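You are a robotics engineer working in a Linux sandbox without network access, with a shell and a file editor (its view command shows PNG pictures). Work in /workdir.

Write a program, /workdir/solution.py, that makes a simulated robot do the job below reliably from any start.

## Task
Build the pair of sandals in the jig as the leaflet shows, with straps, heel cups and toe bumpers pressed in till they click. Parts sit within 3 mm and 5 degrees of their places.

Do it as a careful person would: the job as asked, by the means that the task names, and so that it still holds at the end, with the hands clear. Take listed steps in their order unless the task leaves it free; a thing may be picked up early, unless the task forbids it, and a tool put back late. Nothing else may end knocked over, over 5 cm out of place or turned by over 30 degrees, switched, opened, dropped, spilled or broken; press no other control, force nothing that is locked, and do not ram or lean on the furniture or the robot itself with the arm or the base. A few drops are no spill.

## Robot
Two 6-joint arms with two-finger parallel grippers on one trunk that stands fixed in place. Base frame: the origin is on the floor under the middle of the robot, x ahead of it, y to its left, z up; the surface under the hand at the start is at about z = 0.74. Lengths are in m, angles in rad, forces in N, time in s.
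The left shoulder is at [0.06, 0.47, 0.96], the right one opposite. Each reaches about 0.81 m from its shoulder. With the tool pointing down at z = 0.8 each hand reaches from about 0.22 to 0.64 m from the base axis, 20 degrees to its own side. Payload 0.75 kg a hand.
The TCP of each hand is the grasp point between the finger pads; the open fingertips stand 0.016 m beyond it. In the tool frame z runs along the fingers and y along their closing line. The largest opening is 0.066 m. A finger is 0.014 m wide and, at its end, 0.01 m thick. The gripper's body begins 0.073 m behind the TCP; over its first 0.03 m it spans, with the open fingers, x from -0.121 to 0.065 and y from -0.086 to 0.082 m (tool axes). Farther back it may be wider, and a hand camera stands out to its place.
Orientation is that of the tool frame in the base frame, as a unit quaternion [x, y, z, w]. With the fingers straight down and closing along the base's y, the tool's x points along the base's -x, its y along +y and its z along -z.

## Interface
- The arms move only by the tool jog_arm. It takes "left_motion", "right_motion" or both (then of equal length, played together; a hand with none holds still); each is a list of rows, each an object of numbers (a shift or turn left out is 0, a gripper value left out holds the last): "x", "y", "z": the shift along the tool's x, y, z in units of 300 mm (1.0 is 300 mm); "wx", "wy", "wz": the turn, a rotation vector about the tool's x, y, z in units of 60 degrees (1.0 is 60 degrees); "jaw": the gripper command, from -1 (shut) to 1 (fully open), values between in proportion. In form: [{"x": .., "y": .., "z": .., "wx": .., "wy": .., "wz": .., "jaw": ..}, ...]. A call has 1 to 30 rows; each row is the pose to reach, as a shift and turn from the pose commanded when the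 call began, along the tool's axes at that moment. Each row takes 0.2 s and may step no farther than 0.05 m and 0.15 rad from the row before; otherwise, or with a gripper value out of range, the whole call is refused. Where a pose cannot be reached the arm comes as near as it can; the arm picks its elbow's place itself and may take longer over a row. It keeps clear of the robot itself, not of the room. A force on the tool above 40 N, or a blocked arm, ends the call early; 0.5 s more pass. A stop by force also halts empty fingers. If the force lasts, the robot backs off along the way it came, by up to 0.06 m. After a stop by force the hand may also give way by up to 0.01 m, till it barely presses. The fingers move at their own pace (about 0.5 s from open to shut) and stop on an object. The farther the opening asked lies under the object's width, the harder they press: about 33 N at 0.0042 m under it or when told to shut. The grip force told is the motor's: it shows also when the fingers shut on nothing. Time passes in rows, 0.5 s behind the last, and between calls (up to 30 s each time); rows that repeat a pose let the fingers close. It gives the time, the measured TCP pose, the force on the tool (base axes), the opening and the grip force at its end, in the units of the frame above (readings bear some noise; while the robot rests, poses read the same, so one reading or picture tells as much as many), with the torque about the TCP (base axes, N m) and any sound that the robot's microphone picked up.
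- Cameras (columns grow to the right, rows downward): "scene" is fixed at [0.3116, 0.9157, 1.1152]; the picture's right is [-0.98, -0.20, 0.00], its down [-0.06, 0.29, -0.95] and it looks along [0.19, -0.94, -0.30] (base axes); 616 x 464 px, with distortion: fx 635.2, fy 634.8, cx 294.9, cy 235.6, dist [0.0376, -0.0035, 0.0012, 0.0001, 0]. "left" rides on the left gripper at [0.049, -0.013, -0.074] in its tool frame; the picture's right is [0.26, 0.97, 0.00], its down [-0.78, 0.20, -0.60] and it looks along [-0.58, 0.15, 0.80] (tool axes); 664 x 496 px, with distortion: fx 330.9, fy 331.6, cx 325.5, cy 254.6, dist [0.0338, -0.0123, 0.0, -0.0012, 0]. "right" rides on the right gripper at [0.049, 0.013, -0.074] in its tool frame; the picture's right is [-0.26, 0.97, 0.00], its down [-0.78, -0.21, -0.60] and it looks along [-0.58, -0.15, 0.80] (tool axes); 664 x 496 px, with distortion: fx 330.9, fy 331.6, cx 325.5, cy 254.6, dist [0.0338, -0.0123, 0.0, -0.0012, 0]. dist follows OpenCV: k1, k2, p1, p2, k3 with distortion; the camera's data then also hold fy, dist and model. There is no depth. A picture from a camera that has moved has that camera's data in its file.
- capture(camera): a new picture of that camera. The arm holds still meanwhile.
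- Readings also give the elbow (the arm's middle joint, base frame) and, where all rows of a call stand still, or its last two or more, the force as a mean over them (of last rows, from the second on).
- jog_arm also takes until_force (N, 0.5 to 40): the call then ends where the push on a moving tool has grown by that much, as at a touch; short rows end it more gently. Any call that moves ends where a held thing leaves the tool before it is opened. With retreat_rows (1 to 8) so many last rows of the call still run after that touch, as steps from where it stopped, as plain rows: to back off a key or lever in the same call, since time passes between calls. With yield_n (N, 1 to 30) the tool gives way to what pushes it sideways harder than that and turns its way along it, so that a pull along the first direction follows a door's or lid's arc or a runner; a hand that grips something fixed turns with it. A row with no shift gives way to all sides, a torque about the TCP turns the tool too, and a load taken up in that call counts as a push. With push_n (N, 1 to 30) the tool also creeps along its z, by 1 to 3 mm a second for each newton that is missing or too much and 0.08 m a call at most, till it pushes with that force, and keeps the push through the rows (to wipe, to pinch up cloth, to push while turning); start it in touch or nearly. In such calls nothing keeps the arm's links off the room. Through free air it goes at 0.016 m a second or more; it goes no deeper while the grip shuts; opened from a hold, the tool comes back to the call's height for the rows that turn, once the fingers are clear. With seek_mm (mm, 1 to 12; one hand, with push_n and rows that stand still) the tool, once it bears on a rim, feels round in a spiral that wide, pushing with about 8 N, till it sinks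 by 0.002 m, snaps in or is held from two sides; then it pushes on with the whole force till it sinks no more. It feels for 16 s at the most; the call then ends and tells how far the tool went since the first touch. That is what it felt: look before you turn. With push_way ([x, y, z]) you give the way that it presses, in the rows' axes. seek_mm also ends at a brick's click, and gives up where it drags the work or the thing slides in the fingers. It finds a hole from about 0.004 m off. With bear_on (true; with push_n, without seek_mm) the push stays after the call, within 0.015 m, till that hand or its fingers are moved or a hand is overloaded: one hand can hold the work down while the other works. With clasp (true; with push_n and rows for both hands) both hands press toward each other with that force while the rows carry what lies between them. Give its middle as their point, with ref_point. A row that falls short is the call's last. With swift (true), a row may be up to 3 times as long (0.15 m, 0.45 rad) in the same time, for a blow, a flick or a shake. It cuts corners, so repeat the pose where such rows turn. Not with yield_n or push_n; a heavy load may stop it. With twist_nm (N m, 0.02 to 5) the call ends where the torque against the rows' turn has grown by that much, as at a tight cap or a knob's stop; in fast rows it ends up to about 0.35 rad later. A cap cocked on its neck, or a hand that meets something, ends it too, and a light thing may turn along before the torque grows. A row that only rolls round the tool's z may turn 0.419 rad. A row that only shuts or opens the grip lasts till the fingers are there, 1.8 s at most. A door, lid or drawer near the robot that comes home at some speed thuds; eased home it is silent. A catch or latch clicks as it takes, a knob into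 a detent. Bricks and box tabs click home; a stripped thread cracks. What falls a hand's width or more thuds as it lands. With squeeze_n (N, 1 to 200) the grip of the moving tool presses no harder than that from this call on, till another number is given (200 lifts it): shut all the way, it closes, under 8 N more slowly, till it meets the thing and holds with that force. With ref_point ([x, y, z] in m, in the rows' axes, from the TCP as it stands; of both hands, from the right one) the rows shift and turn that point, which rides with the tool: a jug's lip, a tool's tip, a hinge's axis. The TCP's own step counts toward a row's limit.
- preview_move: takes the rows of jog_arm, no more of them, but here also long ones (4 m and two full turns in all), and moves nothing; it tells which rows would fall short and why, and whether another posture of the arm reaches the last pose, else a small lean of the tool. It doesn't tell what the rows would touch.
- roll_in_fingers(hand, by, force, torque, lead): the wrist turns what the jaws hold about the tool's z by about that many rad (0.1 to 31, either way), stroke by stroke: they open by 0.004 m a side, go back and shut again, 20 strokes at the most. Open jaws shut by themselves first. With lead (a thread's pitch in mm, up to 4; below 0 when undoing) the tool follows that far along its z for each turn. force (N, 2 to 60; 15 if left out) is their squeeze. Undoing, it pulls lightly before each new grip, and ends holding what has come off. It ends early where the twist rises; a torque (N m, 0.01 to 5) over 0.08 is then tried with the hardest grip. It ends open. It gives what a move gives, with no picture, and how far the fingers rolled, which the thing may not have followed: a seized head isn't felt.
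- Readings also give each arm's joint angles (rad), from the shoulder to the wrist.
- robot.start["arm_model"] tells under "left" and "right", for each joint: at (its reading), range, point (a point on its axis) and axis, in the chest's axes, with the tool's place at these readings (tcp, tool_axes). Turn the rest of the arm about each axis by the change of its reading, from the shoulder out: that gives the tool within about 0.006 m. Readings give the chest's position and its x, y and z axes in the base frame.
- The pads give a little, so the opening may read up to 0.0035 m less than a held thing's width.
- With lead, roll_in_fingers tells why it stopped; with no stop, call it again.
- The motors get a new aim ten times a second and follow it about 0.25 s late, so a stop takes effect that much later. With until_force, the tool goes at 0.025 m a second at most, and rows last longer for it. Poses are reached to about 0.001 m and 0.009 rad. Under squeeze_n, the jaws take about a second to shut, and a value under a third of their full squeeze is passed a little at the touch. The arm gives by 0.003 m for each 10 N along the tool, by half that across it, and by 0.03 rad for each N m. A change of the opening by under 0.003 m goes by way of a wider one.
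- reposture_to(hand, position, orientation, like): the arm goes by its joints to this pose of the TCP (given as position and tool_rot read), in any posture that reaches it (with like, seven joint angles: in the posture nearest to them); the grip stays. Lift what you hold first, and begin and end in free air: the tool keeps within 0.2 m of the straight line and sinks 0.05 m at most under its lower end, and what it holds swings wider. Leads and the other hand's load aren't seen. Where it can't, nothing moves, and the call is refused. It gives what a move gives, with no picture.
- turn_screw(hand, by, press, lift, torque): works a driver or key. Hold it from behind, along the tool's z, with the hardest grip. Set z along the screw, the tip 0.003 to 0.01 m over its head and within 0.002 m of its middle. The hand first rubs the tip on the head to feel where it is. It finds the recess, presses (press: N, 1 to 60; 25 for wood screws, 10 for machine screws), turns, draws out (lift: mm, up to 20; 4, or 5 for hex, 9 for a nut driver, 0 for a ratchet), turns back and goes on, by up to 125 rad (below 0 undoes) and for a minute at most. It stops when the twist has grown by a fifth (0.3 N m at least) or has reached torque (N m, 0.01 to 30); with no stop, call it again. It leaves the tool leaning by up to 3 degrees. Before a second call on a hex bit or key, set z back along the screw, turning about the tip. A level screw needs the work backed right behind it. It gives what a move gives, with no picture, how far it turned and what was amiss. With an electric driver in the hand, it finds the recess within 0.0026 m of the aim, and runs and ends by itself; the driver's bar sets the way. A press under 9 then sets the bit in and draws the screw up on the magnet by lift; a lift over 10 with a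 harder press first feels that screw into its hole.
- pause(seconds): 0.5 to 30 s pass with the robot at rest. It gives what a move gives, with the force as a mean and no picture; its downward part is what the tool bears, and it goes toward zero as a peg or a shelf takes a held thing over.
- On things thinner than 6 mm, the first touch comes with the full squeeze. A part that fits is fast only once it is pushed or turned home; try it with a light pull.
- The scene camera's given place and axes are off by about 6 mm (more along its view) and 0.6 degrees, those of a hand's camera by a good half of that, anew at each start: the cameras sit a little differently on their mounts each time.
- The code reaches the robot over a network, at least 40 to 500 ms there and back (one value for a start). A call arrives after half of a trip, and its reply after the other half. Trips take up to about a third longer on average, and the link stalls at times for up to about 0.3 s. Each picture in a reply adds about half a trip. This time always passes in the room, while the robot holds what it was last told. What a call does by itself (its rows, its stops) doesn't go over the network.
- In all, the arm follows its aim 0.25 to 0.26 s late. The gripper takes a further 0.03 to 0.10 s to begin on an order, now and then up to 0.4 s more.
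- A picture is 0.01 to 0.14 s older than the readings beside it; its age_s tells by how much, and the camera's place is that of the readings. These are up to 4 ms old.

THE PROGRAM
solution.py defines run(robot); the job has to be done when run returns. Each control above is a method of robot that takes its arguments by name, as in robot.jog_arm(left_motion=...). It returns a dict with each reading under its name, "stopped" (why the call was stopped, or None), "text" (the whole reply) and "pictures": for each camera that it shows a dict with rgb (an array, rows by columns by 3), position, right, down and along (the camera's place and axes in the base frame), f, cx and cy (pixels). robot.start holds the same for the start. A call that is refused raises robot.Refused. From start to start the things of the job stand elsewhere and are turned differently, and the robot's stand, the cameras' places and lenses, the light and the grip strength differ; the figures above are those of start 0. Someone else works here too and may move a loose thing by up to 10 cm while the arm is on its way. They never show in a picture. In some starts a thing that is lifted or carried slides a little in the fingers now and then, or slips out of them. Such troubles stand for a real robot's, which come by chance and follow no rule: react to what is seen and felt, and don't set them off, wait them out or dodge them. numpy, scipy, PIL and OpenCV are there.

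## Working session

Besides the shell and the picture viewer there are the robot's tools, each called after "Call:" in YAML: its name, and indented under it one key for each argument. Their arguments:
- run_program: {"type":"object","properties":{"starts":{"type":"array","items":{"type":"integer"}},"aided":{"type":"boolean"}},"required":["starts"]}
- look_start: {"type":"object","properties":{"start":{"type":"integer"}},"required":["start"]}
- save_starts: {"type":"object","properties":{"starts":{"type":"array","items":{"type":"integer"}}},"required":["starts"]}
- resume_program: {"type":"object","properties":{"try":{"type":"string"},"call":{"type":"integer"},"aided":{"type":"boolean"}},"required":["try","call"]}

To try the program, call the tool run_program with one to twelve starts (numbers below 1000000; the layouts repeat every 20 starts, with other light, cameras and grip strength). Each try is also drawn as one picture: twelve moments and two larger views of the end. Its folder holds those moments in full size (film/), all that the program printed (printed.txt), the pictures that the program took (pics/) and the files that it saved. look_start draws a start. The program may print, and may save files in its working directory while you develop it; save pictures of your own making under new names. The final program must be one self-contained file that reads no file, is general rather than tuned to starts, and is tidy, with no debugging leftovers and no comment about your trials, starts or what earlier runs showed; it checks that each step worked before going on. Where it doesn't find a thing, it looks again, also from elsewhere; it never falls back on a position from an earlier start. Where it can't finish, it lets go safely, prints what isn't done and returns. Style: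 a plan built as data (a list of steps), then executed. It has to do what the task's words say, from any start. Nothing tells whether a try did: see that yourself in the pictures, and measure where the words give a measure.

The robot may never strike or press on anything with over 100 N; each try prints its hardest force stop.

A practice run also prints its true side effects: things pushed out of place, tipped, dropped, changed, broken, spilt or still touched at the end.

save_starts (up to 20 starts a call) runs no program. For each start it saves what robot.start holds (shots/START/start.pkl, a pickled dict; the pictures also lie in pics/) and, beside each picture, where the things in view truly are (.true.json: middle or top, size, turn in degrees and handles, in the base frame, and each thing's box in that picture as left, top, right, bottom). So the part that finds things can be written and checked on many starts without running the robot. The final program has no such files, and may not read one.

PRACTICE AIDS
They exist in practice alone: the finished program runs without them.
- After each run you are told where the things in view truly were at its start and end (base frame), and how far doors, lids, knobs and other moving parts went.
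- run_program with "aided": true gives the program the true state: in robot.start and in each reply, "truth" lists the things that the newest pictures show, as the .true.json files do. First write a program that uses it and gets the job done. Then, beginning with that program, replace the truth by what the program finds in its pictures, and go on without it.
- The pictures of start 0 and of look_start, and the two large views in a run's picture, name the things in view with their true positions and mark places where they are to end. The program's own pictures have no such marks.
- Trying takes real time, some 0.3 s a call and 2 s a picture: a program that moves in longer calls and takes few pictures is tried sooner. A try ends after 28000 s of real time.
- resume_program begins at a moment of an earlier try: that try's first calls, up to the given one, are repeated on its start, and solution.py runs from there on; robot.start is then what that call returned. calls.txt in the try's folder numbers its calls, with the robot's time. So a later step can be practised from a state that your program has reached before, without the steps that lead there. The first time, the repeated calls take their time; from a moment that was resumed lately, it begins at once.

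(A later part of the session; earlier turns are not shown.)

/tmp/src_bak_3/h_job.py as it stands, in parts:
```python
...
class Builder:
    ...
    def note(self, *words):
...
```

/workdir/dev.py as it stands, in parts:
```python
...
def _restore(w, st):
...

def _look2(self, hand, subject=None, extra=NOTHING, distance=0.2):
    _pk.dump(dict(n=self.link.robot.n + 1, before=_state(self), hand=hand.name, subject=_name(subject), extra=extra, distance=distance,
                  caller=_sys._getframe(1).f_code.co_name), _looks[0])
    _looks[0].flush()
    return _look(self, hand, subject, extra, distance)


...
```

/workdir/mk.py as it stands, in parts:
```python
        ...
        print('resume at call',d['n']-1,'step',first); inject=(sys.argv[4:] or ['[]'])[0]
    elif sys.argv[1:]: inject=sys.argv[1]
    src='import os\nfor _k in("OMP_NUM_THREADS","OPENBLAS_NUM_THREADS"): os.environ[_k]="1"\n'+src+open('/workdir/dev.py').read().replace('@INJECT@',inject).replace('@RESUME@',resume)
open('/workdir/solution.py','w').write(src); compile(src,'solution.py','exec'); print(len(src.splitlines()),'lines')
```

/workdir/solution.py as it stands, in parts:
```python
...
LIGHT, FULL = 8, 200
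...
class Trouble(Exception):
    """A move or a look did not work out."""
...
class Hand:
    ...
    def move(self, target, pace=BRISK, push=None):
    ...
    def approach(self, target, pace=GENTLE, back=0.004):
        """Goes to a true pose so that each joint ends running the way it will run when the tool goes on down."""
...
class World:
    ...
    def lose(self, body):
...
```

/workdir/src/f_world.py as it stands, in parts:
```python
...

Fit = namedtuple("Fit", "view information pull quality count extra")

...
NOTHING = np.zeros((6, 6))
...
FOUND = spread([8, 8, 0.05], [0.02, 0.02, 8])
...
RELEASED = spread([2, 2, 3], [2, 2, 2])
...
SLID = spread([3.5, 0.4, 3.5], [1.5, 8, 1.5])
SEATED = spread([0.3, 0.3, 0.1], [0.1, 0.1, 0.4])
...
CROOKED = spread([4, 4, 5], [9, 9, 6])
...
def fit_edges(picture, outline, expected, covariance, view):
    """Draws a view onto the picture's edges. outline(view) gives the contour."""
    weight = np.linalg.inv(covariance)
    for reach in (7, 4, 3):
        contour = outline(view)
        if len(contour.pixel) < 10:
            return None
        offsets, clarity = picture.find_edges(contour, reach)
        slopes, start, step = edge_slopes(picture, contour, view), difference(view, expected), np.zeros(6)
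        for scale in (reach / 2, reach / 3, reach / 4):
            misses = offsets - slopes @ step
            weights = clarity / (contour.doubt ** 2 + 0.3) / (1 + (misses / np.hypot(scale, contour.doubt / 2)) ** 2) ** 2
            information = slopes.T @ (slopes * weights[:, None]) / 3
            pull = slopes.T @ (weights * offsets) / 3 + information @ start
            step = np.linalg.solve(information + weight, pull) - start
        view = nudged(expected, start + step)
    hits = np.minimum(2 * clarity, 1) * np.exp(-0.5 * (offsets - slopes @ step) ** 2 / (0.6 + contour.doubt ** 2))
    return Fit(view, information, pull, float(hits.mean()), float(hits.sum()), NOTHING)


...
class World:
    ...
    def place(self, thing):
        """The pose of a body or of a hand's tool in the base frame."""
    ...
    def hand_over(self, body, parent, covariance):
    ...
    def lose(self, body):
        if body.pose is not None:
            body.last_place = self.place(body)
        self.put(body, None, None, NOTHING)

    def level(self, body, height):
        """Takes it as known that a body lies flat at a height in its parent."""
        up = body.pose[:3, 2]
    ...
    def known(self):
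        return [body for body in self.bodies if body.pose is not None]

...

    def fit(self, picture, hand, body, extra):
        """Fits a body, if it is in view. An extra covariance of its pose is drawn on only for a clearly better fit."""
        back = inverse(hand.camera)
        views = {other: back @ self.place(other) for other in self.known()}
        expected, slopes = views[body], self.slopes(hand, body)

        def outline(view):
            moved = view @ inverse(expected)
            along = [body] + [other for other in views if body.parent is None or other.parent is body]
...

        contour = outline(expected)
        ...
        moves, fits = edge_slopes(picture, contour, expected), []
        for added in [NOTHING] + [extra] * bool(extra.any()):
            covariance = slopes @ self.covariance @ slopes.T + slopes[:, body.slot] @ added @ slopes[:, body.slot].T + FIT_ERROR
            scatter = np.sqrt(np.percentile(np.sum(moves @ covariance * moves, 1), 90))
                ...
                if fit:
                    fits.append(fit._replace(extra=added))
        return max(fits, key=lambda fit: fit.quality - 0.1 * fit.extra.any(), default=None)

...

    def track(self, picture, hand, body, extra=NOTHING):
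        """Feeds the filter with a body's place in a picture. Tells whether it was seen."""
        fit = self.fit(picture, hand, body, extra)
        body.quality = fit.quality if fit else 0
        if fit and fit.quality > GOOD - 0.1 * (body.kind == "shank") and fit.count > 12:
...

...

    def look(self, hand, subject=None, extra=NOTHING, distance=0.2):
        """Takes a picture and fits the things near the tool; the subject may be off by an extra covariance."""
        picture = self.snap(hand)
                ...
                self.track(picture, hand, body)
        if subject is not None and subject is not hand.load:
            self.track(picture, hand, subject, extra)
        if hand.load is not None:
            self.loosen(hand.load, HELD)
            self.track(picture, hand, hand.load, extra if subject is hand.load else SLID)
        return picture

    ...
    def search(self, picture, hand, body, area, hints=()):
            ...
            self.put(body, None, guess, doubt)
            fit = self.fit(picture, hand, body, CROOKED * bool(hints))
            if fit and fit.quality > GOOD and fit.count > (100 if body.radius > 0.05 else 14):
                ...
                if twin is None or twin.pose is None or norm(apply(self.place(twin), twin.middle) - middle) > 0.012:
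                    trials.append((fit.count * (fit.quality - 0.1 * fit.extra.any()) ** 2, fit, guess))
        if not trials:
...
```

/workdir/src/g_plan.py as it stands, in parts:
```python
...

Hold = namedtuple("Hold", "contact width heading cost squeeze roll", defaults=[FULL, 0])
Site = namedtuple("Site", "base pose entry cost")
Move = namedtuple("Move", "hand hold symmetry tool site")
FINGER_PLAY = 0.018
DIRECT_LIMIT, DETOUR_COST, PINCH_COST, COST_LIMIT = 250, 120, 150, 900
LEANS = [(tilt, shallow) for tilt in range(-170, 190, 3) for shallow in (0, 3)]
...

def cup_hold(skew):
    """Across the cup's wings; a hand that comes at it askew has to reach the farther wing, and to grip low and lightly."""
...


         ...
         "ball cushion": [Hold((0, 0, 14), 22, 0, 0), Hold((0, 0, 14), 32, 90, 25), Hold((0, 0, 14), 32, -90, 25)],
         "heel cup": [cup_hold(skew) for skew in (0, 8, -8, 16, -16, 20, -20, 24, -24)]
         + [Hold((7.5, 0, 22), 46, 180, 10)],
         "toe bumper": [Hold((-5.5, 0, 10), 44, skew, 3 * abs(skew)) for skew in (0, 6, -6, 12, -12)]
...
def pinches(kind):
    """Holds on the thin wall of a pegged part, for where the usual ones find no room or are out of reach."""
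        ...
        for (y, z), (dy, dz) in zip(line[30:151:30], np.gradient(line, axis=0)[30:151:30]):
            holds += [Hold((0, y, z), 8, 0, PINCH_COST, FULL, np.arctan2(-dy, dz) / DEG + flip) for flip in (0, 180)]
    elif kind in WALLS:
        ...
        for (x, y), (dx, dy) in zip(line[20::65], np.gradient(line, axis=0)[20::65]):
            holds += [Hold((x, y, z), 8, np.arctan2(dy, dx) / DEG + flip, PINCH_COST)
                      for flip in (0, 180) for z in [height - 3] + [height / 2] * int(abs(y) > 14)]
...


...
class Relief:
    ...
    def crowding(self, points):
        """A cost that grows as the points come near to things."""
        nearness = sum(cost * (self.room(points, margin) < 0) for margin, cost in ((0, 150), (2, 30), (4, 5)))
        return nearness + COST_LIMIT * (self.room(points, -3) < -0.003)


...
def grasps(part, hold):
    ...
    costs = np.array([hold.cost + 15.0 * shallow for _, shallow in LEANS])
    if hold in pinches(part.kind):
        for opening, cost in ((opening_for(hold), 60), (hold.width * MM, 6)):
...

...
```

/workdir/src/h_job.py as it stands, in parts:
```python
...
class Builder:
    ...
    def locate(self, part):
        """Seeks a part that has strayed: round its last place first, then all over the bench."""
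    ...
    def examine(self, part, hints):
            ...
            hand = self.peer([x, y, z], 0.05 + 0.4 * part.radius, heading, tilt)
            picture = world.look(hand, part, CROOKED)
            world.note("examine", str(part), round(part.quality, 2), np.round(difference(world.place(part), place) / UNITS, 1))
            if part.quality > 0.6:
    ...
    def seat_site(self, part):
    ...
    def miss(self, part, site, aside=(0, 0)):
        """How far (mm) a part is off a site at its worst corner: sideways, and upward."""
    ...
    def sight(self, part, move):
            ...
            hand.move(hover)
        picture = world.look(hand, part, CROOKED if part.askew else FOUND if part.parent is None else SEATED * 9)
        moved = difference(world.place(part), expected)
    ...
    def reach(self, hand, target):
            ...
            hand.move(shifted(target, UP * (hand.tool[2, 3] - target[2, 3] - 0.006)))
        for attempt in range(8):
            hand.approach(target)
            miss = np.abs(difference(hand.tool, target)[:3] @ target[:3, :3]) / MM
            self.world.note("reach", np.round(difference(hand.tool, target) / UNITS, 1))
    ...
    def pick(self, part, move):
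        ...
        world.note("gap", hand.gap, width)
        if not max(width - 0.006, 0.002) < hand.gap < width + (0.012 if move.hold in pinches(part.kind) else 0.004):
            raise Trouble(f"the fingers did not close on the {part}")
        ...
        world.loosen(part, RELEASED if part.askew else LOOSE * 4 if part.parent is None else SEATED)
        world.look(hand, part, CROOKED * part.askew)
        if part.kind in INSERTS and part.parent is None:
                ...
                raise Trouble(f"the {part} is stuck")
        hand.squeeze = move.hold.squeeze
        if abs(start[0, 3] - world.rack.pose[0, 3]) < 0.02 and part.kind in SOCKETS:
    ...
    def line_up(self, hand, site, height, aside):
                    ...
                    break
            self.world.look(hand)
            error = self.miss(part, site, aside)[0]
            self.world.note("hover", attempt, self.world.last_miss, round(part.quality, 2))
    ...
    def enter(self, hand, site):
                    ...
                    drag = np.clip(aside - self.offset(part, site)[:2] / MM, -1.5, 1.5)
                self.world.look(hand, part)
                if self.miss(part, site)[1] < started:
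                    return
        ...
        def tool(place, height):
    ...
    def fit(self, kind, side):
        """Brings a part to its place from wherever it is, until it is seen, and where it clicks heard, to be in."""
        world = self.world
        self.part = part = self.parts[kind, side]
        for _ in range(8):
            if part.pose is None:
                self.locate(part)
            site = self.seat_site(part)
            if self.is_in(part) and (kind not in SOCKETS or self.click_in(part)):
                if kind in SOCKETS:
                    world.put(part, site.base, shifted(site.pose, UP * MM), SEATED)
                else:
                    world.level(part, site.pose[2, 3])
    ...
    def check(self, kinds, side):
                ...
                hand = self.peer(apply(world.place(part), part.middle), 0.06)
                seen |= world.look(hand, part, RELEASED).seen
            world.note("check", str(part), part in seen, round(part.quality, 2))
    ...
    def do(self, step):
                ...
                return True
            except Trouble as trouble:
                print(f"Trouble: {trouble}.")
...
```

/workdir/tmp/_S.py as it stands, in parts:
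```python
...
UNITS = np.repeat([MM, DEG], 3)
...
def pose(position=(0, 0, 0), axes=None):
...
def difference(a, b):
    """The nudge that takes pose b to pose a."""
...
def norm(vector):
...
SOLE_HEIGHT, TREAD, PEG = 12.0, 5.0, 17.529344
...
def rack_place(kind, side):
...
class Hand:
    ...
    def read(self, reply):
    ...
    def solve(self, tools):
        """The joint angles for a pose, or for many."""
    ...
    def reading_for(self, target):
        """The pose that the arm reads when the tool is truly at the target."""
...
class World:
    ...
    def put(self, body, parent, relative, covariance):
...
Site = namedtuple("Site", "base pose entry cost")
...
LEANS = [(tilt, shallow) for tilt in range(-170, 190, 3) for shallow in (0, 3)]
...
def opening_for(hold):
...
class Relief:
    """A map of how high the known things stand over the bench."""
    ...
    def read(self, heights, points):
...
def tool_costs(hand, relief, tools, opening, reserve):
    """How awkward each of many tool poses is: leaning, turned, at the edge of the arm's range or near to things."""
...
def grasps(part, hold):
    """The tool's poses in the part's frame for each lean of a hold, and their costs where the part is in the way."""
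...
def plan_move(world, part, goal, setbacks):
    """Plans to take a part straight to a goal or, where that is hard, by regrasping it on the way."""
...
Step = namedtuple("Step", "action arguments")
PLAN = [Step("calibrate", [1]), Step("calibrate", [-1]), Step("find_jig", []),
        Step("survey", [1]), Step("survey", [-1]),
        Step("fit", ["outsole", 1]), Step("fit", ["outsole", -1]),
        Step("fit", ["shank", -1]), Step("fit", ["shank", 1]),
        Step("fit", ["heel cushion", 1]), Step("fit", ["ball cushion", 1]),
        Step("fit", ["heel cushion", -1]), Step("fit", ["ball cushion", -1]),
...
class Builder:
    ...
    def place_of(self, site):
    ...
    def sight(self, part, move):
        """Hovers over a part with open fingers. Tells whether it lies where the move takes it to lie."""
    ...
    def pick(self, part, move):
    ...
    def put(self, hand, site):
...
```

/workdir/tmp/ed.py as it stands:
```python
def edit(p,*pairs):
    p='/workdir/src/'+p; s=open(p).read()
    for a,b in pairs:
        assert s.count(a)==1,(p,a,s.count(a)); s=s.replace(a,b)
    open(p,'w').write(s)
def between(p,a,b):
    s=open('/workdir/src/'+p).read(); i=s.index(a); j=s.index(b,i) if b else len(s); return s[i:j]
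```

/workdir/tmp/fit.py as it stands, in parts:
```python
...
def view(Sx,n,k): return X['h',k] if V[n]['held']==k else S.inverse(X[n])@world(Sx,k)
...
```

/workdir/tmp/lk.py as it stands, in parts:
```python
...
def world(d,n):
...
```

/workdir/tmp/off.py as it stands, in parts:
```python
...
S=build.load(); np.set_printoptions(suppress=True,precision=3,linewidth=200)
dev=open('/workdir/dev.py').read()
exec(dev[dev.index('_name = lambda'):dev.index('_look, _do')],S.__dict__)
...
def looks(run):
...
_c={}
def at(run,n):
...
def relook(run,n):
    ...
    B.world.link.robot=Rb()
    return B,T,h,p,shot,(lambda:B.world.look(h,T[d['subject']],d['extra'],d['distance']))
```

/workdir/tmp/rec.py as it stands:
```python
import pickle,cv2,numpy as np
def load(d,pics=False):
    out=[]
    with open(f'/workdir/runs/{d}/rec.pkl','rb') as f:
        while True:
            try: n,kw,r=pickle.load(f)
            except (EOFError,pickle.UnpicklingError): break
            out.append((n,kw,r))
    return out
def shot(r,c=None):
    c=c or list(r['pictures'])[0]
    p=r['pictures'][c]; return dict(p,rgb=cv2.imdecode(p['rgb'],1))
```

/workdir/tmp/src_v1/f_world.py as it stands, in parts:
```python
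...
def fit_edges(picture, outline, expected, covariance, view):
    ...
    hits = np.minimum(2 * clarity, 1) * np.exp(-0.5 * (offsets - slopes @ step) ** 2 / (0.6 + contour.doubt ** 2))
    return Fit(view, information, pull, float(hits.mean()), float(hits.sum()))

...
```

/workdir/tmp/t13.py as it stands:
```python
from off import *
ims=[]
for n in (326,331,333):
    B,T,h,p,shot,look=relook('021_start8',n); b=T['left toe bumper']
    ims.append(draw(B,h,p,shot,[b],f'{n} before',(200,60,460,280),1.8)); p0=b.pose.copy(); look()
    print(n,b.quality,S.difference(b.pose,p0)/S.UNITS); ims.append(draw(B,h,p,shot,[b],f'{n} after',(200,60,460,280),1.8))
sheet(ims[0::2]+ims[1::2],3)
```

View /workdir/tmp/m1.png

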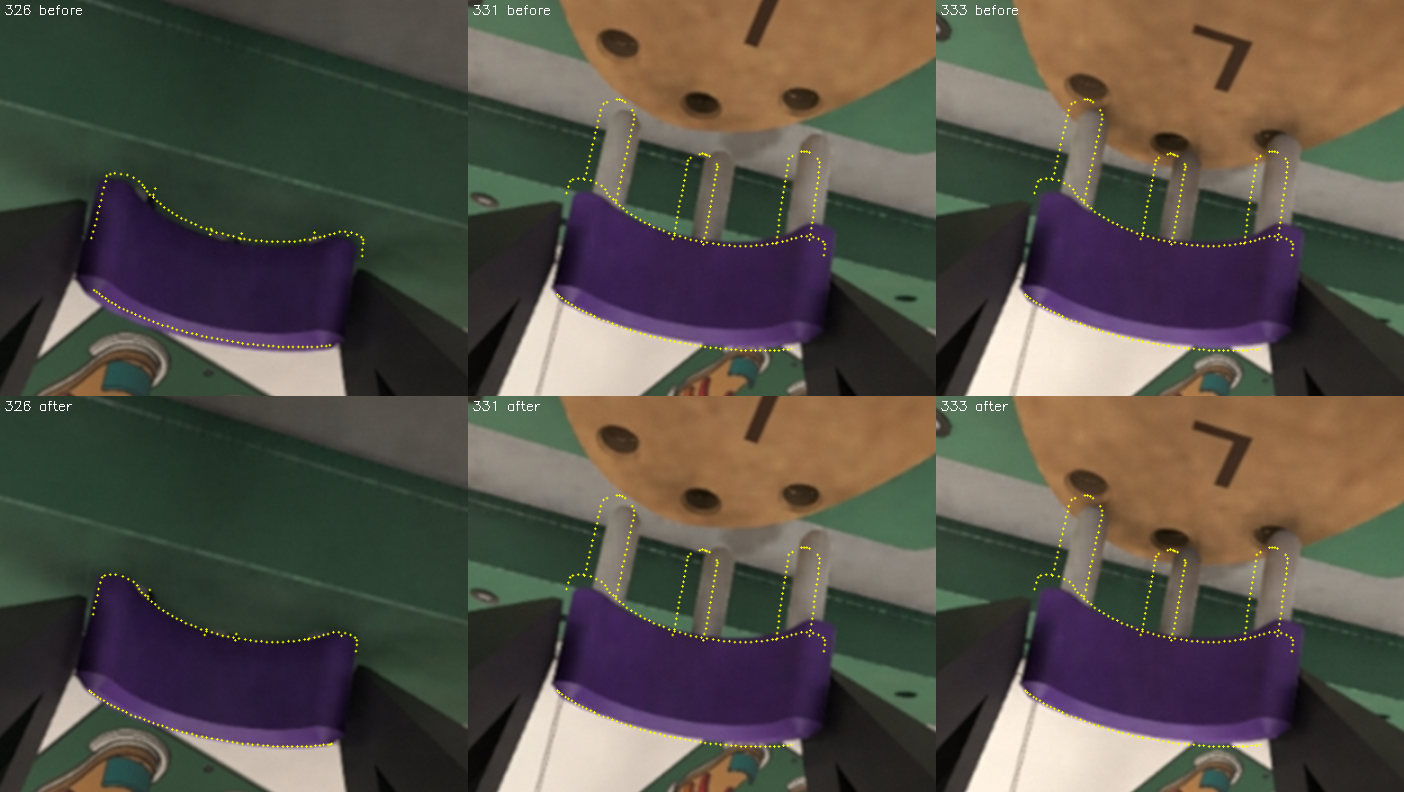

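```bash
cd /workdir/tmp && cat > e1.py <<'E'
from ed import *
edit('f_world.py',
('''    def fit(self, picture, hand, body, extra):
        """Fits a body, if it is in view. An extra covariance of its pose is drawn on only for a clearly better fit."""''',
'''    def fit(self, picture, hand, body, extras):
        """Fits a body, if it is in view. Each extra covariance of its pose is drawn on only for a clearly better fit."""'''),
('''        for added in [NOTHING] + [extra] * bool(extra.any()):
''','''        for level, added in enumerate([NOTHING, *extras]):
            if level > 1 and any(fit.quality > 0.7 for fit in fits):
                break
'''),
('''                    fits.append(fit._replace(extra=added))
        return max(fits, key=lambda fit: fit.quality - 0.1 * fit.extra.any(), default=None)''',
'''                    fits.append(fit._replace(extra=added, merit=fit.quality - 0.1 * level))
        return max(fits, key=lambda fit: fit.merit, default=None)'''),
('"view information pull quality count extra")','"view information pull quality count extra merit", defaults=[None, None])'),
('float(hits.sum()), NOTHING)','float(hits.sum()))'),
('''    def track(self, picture, hand, body, extra=NOTHING):''','''    def track(self, picture, hand, body, extras=()):'''),
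('''        fit = self.fit(picture, hand, body, extra)
''','''        fit = self.fit(picture, hand, body, extras)
'''),
('''    def look(self, hand, subject=None, extra=NOTHING, distance=0.2):
        """Takes a picture and fits the things near the tool; the subject may be off by an extra covariance."""''',
'''    def look(self, hand, subject=None, extras=(), distance=0.2):
        """Takes a picture and fits the things near the tool; the subject may be off by extra covariances."""'''),
('''        if subject is not None and subject is not hand.load:
            self.track(picture, hand, subject, extra)
''','''        if subject is not None:
            self.track(picture, hand, subject, extras)
'''),
('''hand.load, extra if subject is hand.load else SLID)''','''hand.load, [SLID, CROOKED])'''),
('''            fit = self.fit(picture, hand, body, CROOKED * bool(hints))''','''            fit = self.fit(picture, hand, body, [CROOKED] * bool(hints))'''),
('''(fit.count * (fit.quality - 0.1 * fit.extra.any()) ** 2, fit, guess)''','''(fit.count * fit.merit ** 2, fit, guess)'''),
('''        return [body for body in self.bodies if body.pose is not None]''',
 '''        return [body for body in self.bodies if body.pose is not None]'''),
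('''            body.last_place = self.place(body)
''','''            body.last_place = self.place(body)
        for child in self.known():
            if child.parent is body:
                self.hand_over(child, body.parent, SEATED * 9)
'''))
edit('h_job.py',
('world.look(hand, part, CROOKED)\n            world.note("examine"','world.look(hand, part, [CROOKED])\n            world.note("examine"'),
('world.look(hand, part, CROOKED if part.askew else FOUND if part.parent is None else SEATED * 9)','world.look(hand, part, [CROOKED if part.askew else FOUND if part.parent is None else SEATED * 9])'),
('world.look(hand, part, CROOKED * part.askew)','world.look(hand, part, [CROOKED] * part.askew)'),
('''                self.world.look(hand, part)
''','''                self.world.look(hand)
'''),
('''        picture = world.look(hand, part, CROOKED)
        world.note("placed"''','''        picture = world.look(hand, part, [CROOKED])
        world.note("placed"'''),
('world.look(hand, part, RELEASED).seen','world.look(hand, part, [RELEASED]).seen'))
s=open('/workdir/dev.py').read().replace('extra=NOTHING','extra=()'); open('/workdir/dev.py','w').write(s)
s=open('off.py').read().replace("d['extra'],d['distance']","([d['extra']]*int(d['extra'].any()) if isinstance(d['extra'],np.ndarray) else d['extra']),d['distance']").replace("T[d['subject']],","None if T[d['subject']] is h.load else T[d['subject']],"); open('off.py','w').write(s)
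E
python e1.py; grep -n "world.look\|\.track(" ../src/*.py | cut -c1-170; export OMP_NUM_THREADS=1 MALLOC_TRIM_THRESHOLD_=2000000000 MALLOC_MMAP_THRESHOLD_=2000000000; python t13.py
cat > t14.py <<'E'
from off import *
import collections
for run in sys.argv[1:]:
    at(run,50); L=_c[run][1] if '_c' in globals() else None
E
cat > t14.py <<'E'
import off
from off import *
import collections
q=collections.defaultdict(list)
for run in sys.argv[1:]:
    at(run,50); L=off._c[run][1]
    for n,d in L.items():
        if d['caller']!='put' or d['subject']: continue
        B,T,h,p,shot,look=relook(run,n); part=h.load; p0=part.pose.copy(); pic=look(); base=B.seat_site(part).base
        if abs(B.miss(part,B.seat_site(part))[0])<40: q[part.kind].append((round(base.quality*100),round(part.quality*100),'' if base in pic.seen else 'X'))
for k,v in q.items(): print(k,' '.join(f'{a}{c}/{b}' for a,b,c in v))
E
(python t14.py 021_start8 021_start9 021_start3 > o1.txt &  python t14.py 021_start2 021_start5 021_start7 > o2.txt; wait); cat o1.txt o2.txt; grep -h " plan " ../runs/021_*/log.txt | awk '{for(i=1;i<=NF;i++) if($i=="start" && ($(i+1)>100 || $(i+3)>100)) print}' | cut -c1-130 | head -20
```

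```text
../src/f_world.py:252:                self.track(picture, hand, body)
../src/f_world.py:254:            self.track(picture, hand, subject, extras)
../src/f_world.py:257:            self.track(picture, hand, hand.load, [SLID, CROOKED])
../src/h_job.py:93:                    if world.track(picture, hand, world.rack):
../src/h_job.py:106:            picture = world.look(hand, distance=0.6)
../src/h_job.py:123:            picture = world.look(hand, distance=0.35)
../src/h_job.py:147:            picture = world.look(hand, part, [CROOKED])
../src/h_job.py:200:        picture = world.look(hand, part, [CROOKED if part.askew else FOUND if part.parent is None else SEATED * 9])
../src/h_job.py:239:        world.look(hand, part, [CROOKED] * part.askew)
../src/h_job.py:270:            self.world.look(hand)
../src/h_job.py:293:                self.world.look(hand)
../src/h_job.py:305:        world.look(hand)
../src/h_job.py:316:        picture = world.look(hand, part, [CROOKED])
../src/h_job.py:343:        world.look(hand)
../src/h_job.py:404:        seen = world.look(hand).seen
../src/h_job.py:409:                seen |= world.look(hand, part, [RELEASED]).seen
326 0.8710626785433201 [ 0.198 -0.508  0.117 -0.007  0.01   0.014]
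331 0.7674162230740667 [  0.338   1.586   0.135  -9.366   1.19  -10.672]
333 0.7810486370693396 [  0.502   1.568  -0.068  -9.599   1.8   -10.882]
outsole 62/92 79/91 76/93 66/90 63/90 65/91
shank 84/83 83/71 84/60 87/59 84/76 88/83 86/57
heel cushion 85/90 83/79 80/86 82/91 83/86 81/95
ball cushion 84/93 79/91 90/90 81/93 87/92 82/92
footbed 44X/90 39X/90 54/88 40X/93 44X/90 47/89
heel cup 61/91 78/78 4X/65 76/90 79/78
toe bumper 86/66 93/77 87/85 86/61 93/82
toe strap 68/70 76/67 70/65 72/81 69/73
middle strap 64/61 65/69 59/55 69/70
instep strap 81/71 57/73 70/73 78/77
outsole 69/93 79/91 67/94 71/91 80/92 70/91
shank 84/57 85/80 82/55 87/58 83/59 83/59
heel cushion 82/89 83/96 86/93 85/92 81/86 82/89
ball cushion 78/90 76/93 90/94 85/93 72/92 81/93
footbed 55/89 55/92 50/87 50/90 49/90 52/92
heel cup 69/92 84/80 64/92 79/80 63/91 70/76
toe bumper 89/67 94/84 90/90 83/70 95/82
toe strap 72/75 72/74 65/76 70/77 74/73 71/76
middle strap 64/66 71/70 61/67 67/69 67/60 70/63
instep strap 81/76 76/75 77/74 78/76 55/75 77/75
[325] plan left heel cup right [ 11.  -1.  19.  44. -20.   0.] (67, 3) cost 617 start 460 end 47 site 0 1
[325] plan left heel cup right [ 11.  -1.  19.  44. -20.   0.] (67, 3) cost 617 start 460 end 47 site 0 98
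[365] plan left heel cup right [ 11.  -1.  19.  44. -20.   0.] (67, 3) cost 581 start 422 end 50 site 0 1
[365] plan left heel cup right [ 11.  -1.  19.  44. -20.   0.] (67, 3) cost 581 start 422 end 50 site 0 98
[463] plan left heel cup right [ 12.  -2.  19.  43. -24.   0.] (64, 3) cost 525 start 246 end 161 site 0 1
[463] plan left heel cup right [ 12.  -2.  19.  43. -24.   0.] (64, 3) cost 525 start 246 end 161 site 0 98
[156] plan left ball cushion left [ 0  0 14 22  0  0] (19, 3) cost 251 start 183 end 23 site 0 1
[534] plan right middle strap right [ 0  0 10 60  0  0] (-53, 0) cost 329 start 14 end 255 site 0 1
[534] plan right middle strap right [ 0  0 10 60  0  0] (-53, 0) cost 329 start 14 end 255 site 0 26
[245] plan right heel cup left [ 8.  0. 21. 46.  8.  0.] (-44, 0) cost 604 start 221 end 39 site 16 98
[371] plan right heel cup right [  8.   0.  22.  46. 180.   0.] (-89, 3) cost 603 start 229 end 20 site 56 98
```

```bash
cd /workdir/tmp && cat > e1.py <<'E'
from ed import *
s=open('/workdir/src/g_plan.py').read()
a=s.index('def cup_hold'); b=s.index('HOLDS = ')
s=s[:a].rstrip('\n')+'\n'+s[b:]
open('/workdir/src/g_plan.py','w').write(s)
edit('g_plan.py',
('''"contact width heading cost squeeze roll", defaults=[FULL, 0])''','''"contact width heading cost roll", defaults=[0])'''),
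('''FINGER_PLAY = 0.018
''','''FINGER_PLAY, PINCH = 0.018, 8
'''),
('''[cup_hold(skew) for skew in (0, 8, -8, 16, -16, 20, -20, 24, -24)]
         + [Hold((7.5, 0, 22), 46, 180, 10)],''','''[Hold((7.5, 0, 22), 46, skew, 3 * abs(skew)) for skew in (0, 6, -6)] + [Hold((7.5, 0, 22), 46, 180, 10)]
         + [Hold((5.5, side * 18.6, 32.5), PINCH, side * heading, 60) for side in (1, -1) for heading in (45, 50)],'''),
('''Hold((0, y, z), 8, 0, PINCH_COST, FULL, np''','''Hold((0, y, z), PINCH, 0, PINCH_COST, np'''),
('''Hold((x, y, z), 8, np''','''Hold((x, y, z), PINCH, np'''),
('''    if hold in pinches(part.kind):''','''    if hold.width == PINCH:'''),
('((0, 150), (2, 30), (4, 5))','((0, 300), (2, 30), (4, 5))'))
edit('h_job.py',
('(0.012 if move.hold in pinches(part.kind) else 0.004)','(0.012 if move.hold.width == PINCH else 0.004)'),
('hand.squeeze = move.hold.squeeze','hand.squeeze = FULL'),
('''        for attempt in range(8):
            hand.approach(target)
            miss = np.abs(''','''        heights = []
        for attempt in range(8):
            hand.approach(target)
            heights.append(hand.tool[2, 3] - target[2, 3])
            if attempt > 1 and min(heights[-3:]) > 0.003:
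                break
            miss = np.abs('''),
('''        world.look(hand)
        if site.base is None:
''','''        world.look(hand)
        if site.base is not None and site.base.side and site.base.quality < 0.25:
            world.lose(site.base)
            raise Trouble(f"the {site.base} is no longer in its place")
        if site.base is None:
'''),
('''        self.part = part = self.parts[kind, side]
        for _ in range(8):
            if part.pose is None:
                self.locate(part)
            site = self.seat_site(part)
''','''        part = self.parts[kind, side]
        site = self.seat_site(part)
        if site.base.pose is None:
            self.fit(site.base.kind, side)
        self.part = part
        for _ in range(8):
            if part.pose is None:
                self.locate(part)
'''),
('''            except Trouble as trouble:''','''            except (Trouble, np.linalg.LinAlgError) as trouble:'''))
s=open('/workdir/mk.py').read()
s=s.replace("    elif sys.argv[1:]: inject=sys.argv[1]\n","    elif sys.argv[1:2]==['exp']: pass\n    elif sys.argv[1:]: inject=sys.argv[1]\n").replace("open('/workdir/solution.py','w')","if sys.argv[1:2]==['exp']: src+=open(sys.argv[2]).read()\nopen('/workdir/solution.py','w')")
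open('/workdir/mk.py','w').write(s)
E
python e1.py; export OMP_NUM_THREADS=1 MALLOC_TRIM_THRESHOLD_=2000000000 MALLOC_MMAP_THRESHOLD_=2000000000; for t in -0.05 0 0.05; do python t6.py $t 2>&1 | grep "heel cup" | cut -c1-170; done
```

```text
plan right heel cup right [ 8.  0. 22. 46.  0.  0.] (43, 0) cost 34 start 17 end 17 site 0 1 tilts 43 43 1.7s right footbed 0
plan left heel cup right [ 6. 19. 32.  8. 45.  0.] (52, 3) cost 360 start 208 end 22 site 0 1 plan left heel cup right [ 6. 19. 32.  8. 45.  0.] (52, 3) cost 360 start 20
plan right heel cup right [ 8.  0. 22. 46.  0.  0.] (40, 0) cost 31 start 16 end 16 site 0 1 tilts 40 40 1.3s right footbed 0
plan left heel cup right [ 6. 19. 32.  8. 45.  0.] (52, 3) cost 267 start 114 end 22 site 0 1 plan left heel cup right [ 6. 19. 32.  8. 45.  0.] (52, 3) cost 267 start 11
plan right heel cup right [ 8.  0. 22. 46.  0.  0.] (40, 0) cost 31 start 16 end 16 site 0 1 tilts 40 40 1.6s right footbed 0
plan left heel cup right [ 6. 19. 32.  8. 45.  0.] (52, 3) cost 267 start 114 end 22 site 0 1 plan left heel cup right [ 6. 19. 32.  8. 45.  0.] (52, 3) cost 267 start 11
```

```bash
cd /workdir/tmp && cat > t15.py <<'E'
import off,re
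from off import *
for s in range(12):
    run=f'021_start{s}'; L=looks(run)
    ns=[n for n,d in L.items() if d['caller']=='sight' and d['subject']=='left heel cup']
    if not ns: continue
    class Rb: start=rec.load('009_start1')[0][2] if s==0 else st0
    st0=Rb.start; B=S.Builder(Rb); T=S._restore(B.world,L[ns[0]]['before']); W=B.world; part=T['left heel cup']; P=W.place(part); relief=S.Relief(W,[part])
    out=[]
    for hand,hold in ((W.hands[-1],S.Hold((12.3,2.1,19),42.5,24,0)),(W.hands[-1],S.Hold((5.5,18.6,32.5),8,45,60)),(W.hands[1],S.Hold((5.5,-18.6,32.5),8,-45,60))):
        tools,own=S.grasps(part,hold); c=S.tool_costs(hand,relief,P@tools,S.opening_for(hold),0.012); i=np.argmin(c+own)
        ang=hand.solve(hand.reading_for(P@tools[i]))
        out.append(f'{S.LEANS[i]} c{c[i]:.0f} o{own[i]:.0f} j2 {ang[1]:.3f} j3 {ang[2]:.2f}')
    print(s,' | '.join(out))
E
export OMP_NUM_THREADS=1; python t15.py
```

```text
0 (58, 0) c38 o0 j2 1.208 j3 0.75 | (55, 0) c28 o66 j2 1.194 j3 0.69 | (58, 0) c59 o72 j2 1.196 j3 0.72
1 (61, 0) c31 o0 j2 1.196 j3 0.82 | (55, 0) c24 o66 j2 1.181 j3 0.73 | (61, 3) c79 o111 j2 1.219 j3 0.70
2 (55, 0) c23 o0 j2 1.172 j3 0.79 | (52, 0) c22 o60 j2 1.159 j3 0.74 | (58, 3) c48 o111 j2 1.209 j3 0.71
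3 (61, 3) c32 o45 j2 1.201 j3 0.80 | (58, 0) c29 o72 j2 1.195 j3 0.73 | (61, 3) c118 o111 j2 1.232 j3 0.68
4 (58, 0) c32 o0 j2 1.204 j3 0.75 | (55, 0) c24 o66 j2 1.185 j3 0.71 | (58, 0) c60 o72 j2 1.212 j3 0.69
5 (58, 0) c27 o0 j2 1.191 j3 0.78 | (52, 0) c27 o60 j2 1.194 j3 0.66 | (67, 3) c271 o381 j2 1.280 j3 0.66
6 (64, 0) c72 o0 j2 1.207 j3 0.81 | (58, 0) c27 o72 j2 1.189 j3 0.73 | (58, 3) c53 o111 j2 1.212 j3 0.68
7 (61, 3) c33 o45 j2 1.205 j3 0.79 | (58, 0) c28 o72 j2 1.193 j3 0.74 | (61, 0) c141 o78 j2 1.240 j3 0.68
8 (61, 0) c30 o0 j2 1.195 j3 0.81 | (55, 0) c24 o66 j2 1.181 j3 0.73 | (58, 3) c32 o111 j2 1.200 j3 0.72
10 (61, 3) c38 o45 j2 1.208 j3 0.77 | (58, 0) c33 o72 j2 1.202 j3 0.70 | (58, 3) c74 o111 j2 1.218 j3 0.69
11 (58, 0) c62 o0 j2 1.214 j3 0.74 | (55, 0) c29 o66 j2 1.196 j3 0.70 | (58, 3) c73 o111 j2 1.220 j3 0.68
```

```bash
cd /workdir && cat > tmp/x1.py <<'E'


def _cycle(self, kind, side):
    world = self.world
    self.part = part = self.parts[kind, side]
    site = Site(world.rack, rack_place(kind, side), PEG, 0)
    if part.pose is None:
        self.locate(part)
    move = plan_move(world, part, site, Counter())
    if self.sight(part, move):
        self.pick(part, move)
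        self.put(move.hand, move.site)
        off = difference(part.last_place, self.place_of(site)) / UNITS
        world.note("back", np.round(off, 1))
        if norm(off[:3]) < 4:
            world.put(part, world.rack, rack_place(kind, side), SEATED)
            part.askew = False


Builder.cycle = _cycle
PLAN[5:] = [Step("fit", [k, s]) for k in ("outsole", "footbed") for s in (1, -1)] + [Step("fit", ["heel cup", -1])] + [Step("cycle", ["heel cup", 1])] * 3 + [Step("fit", ["heel cup", 1])]
E
python mk.py exp tmp/x1.py
```

```text
1957 lines
```

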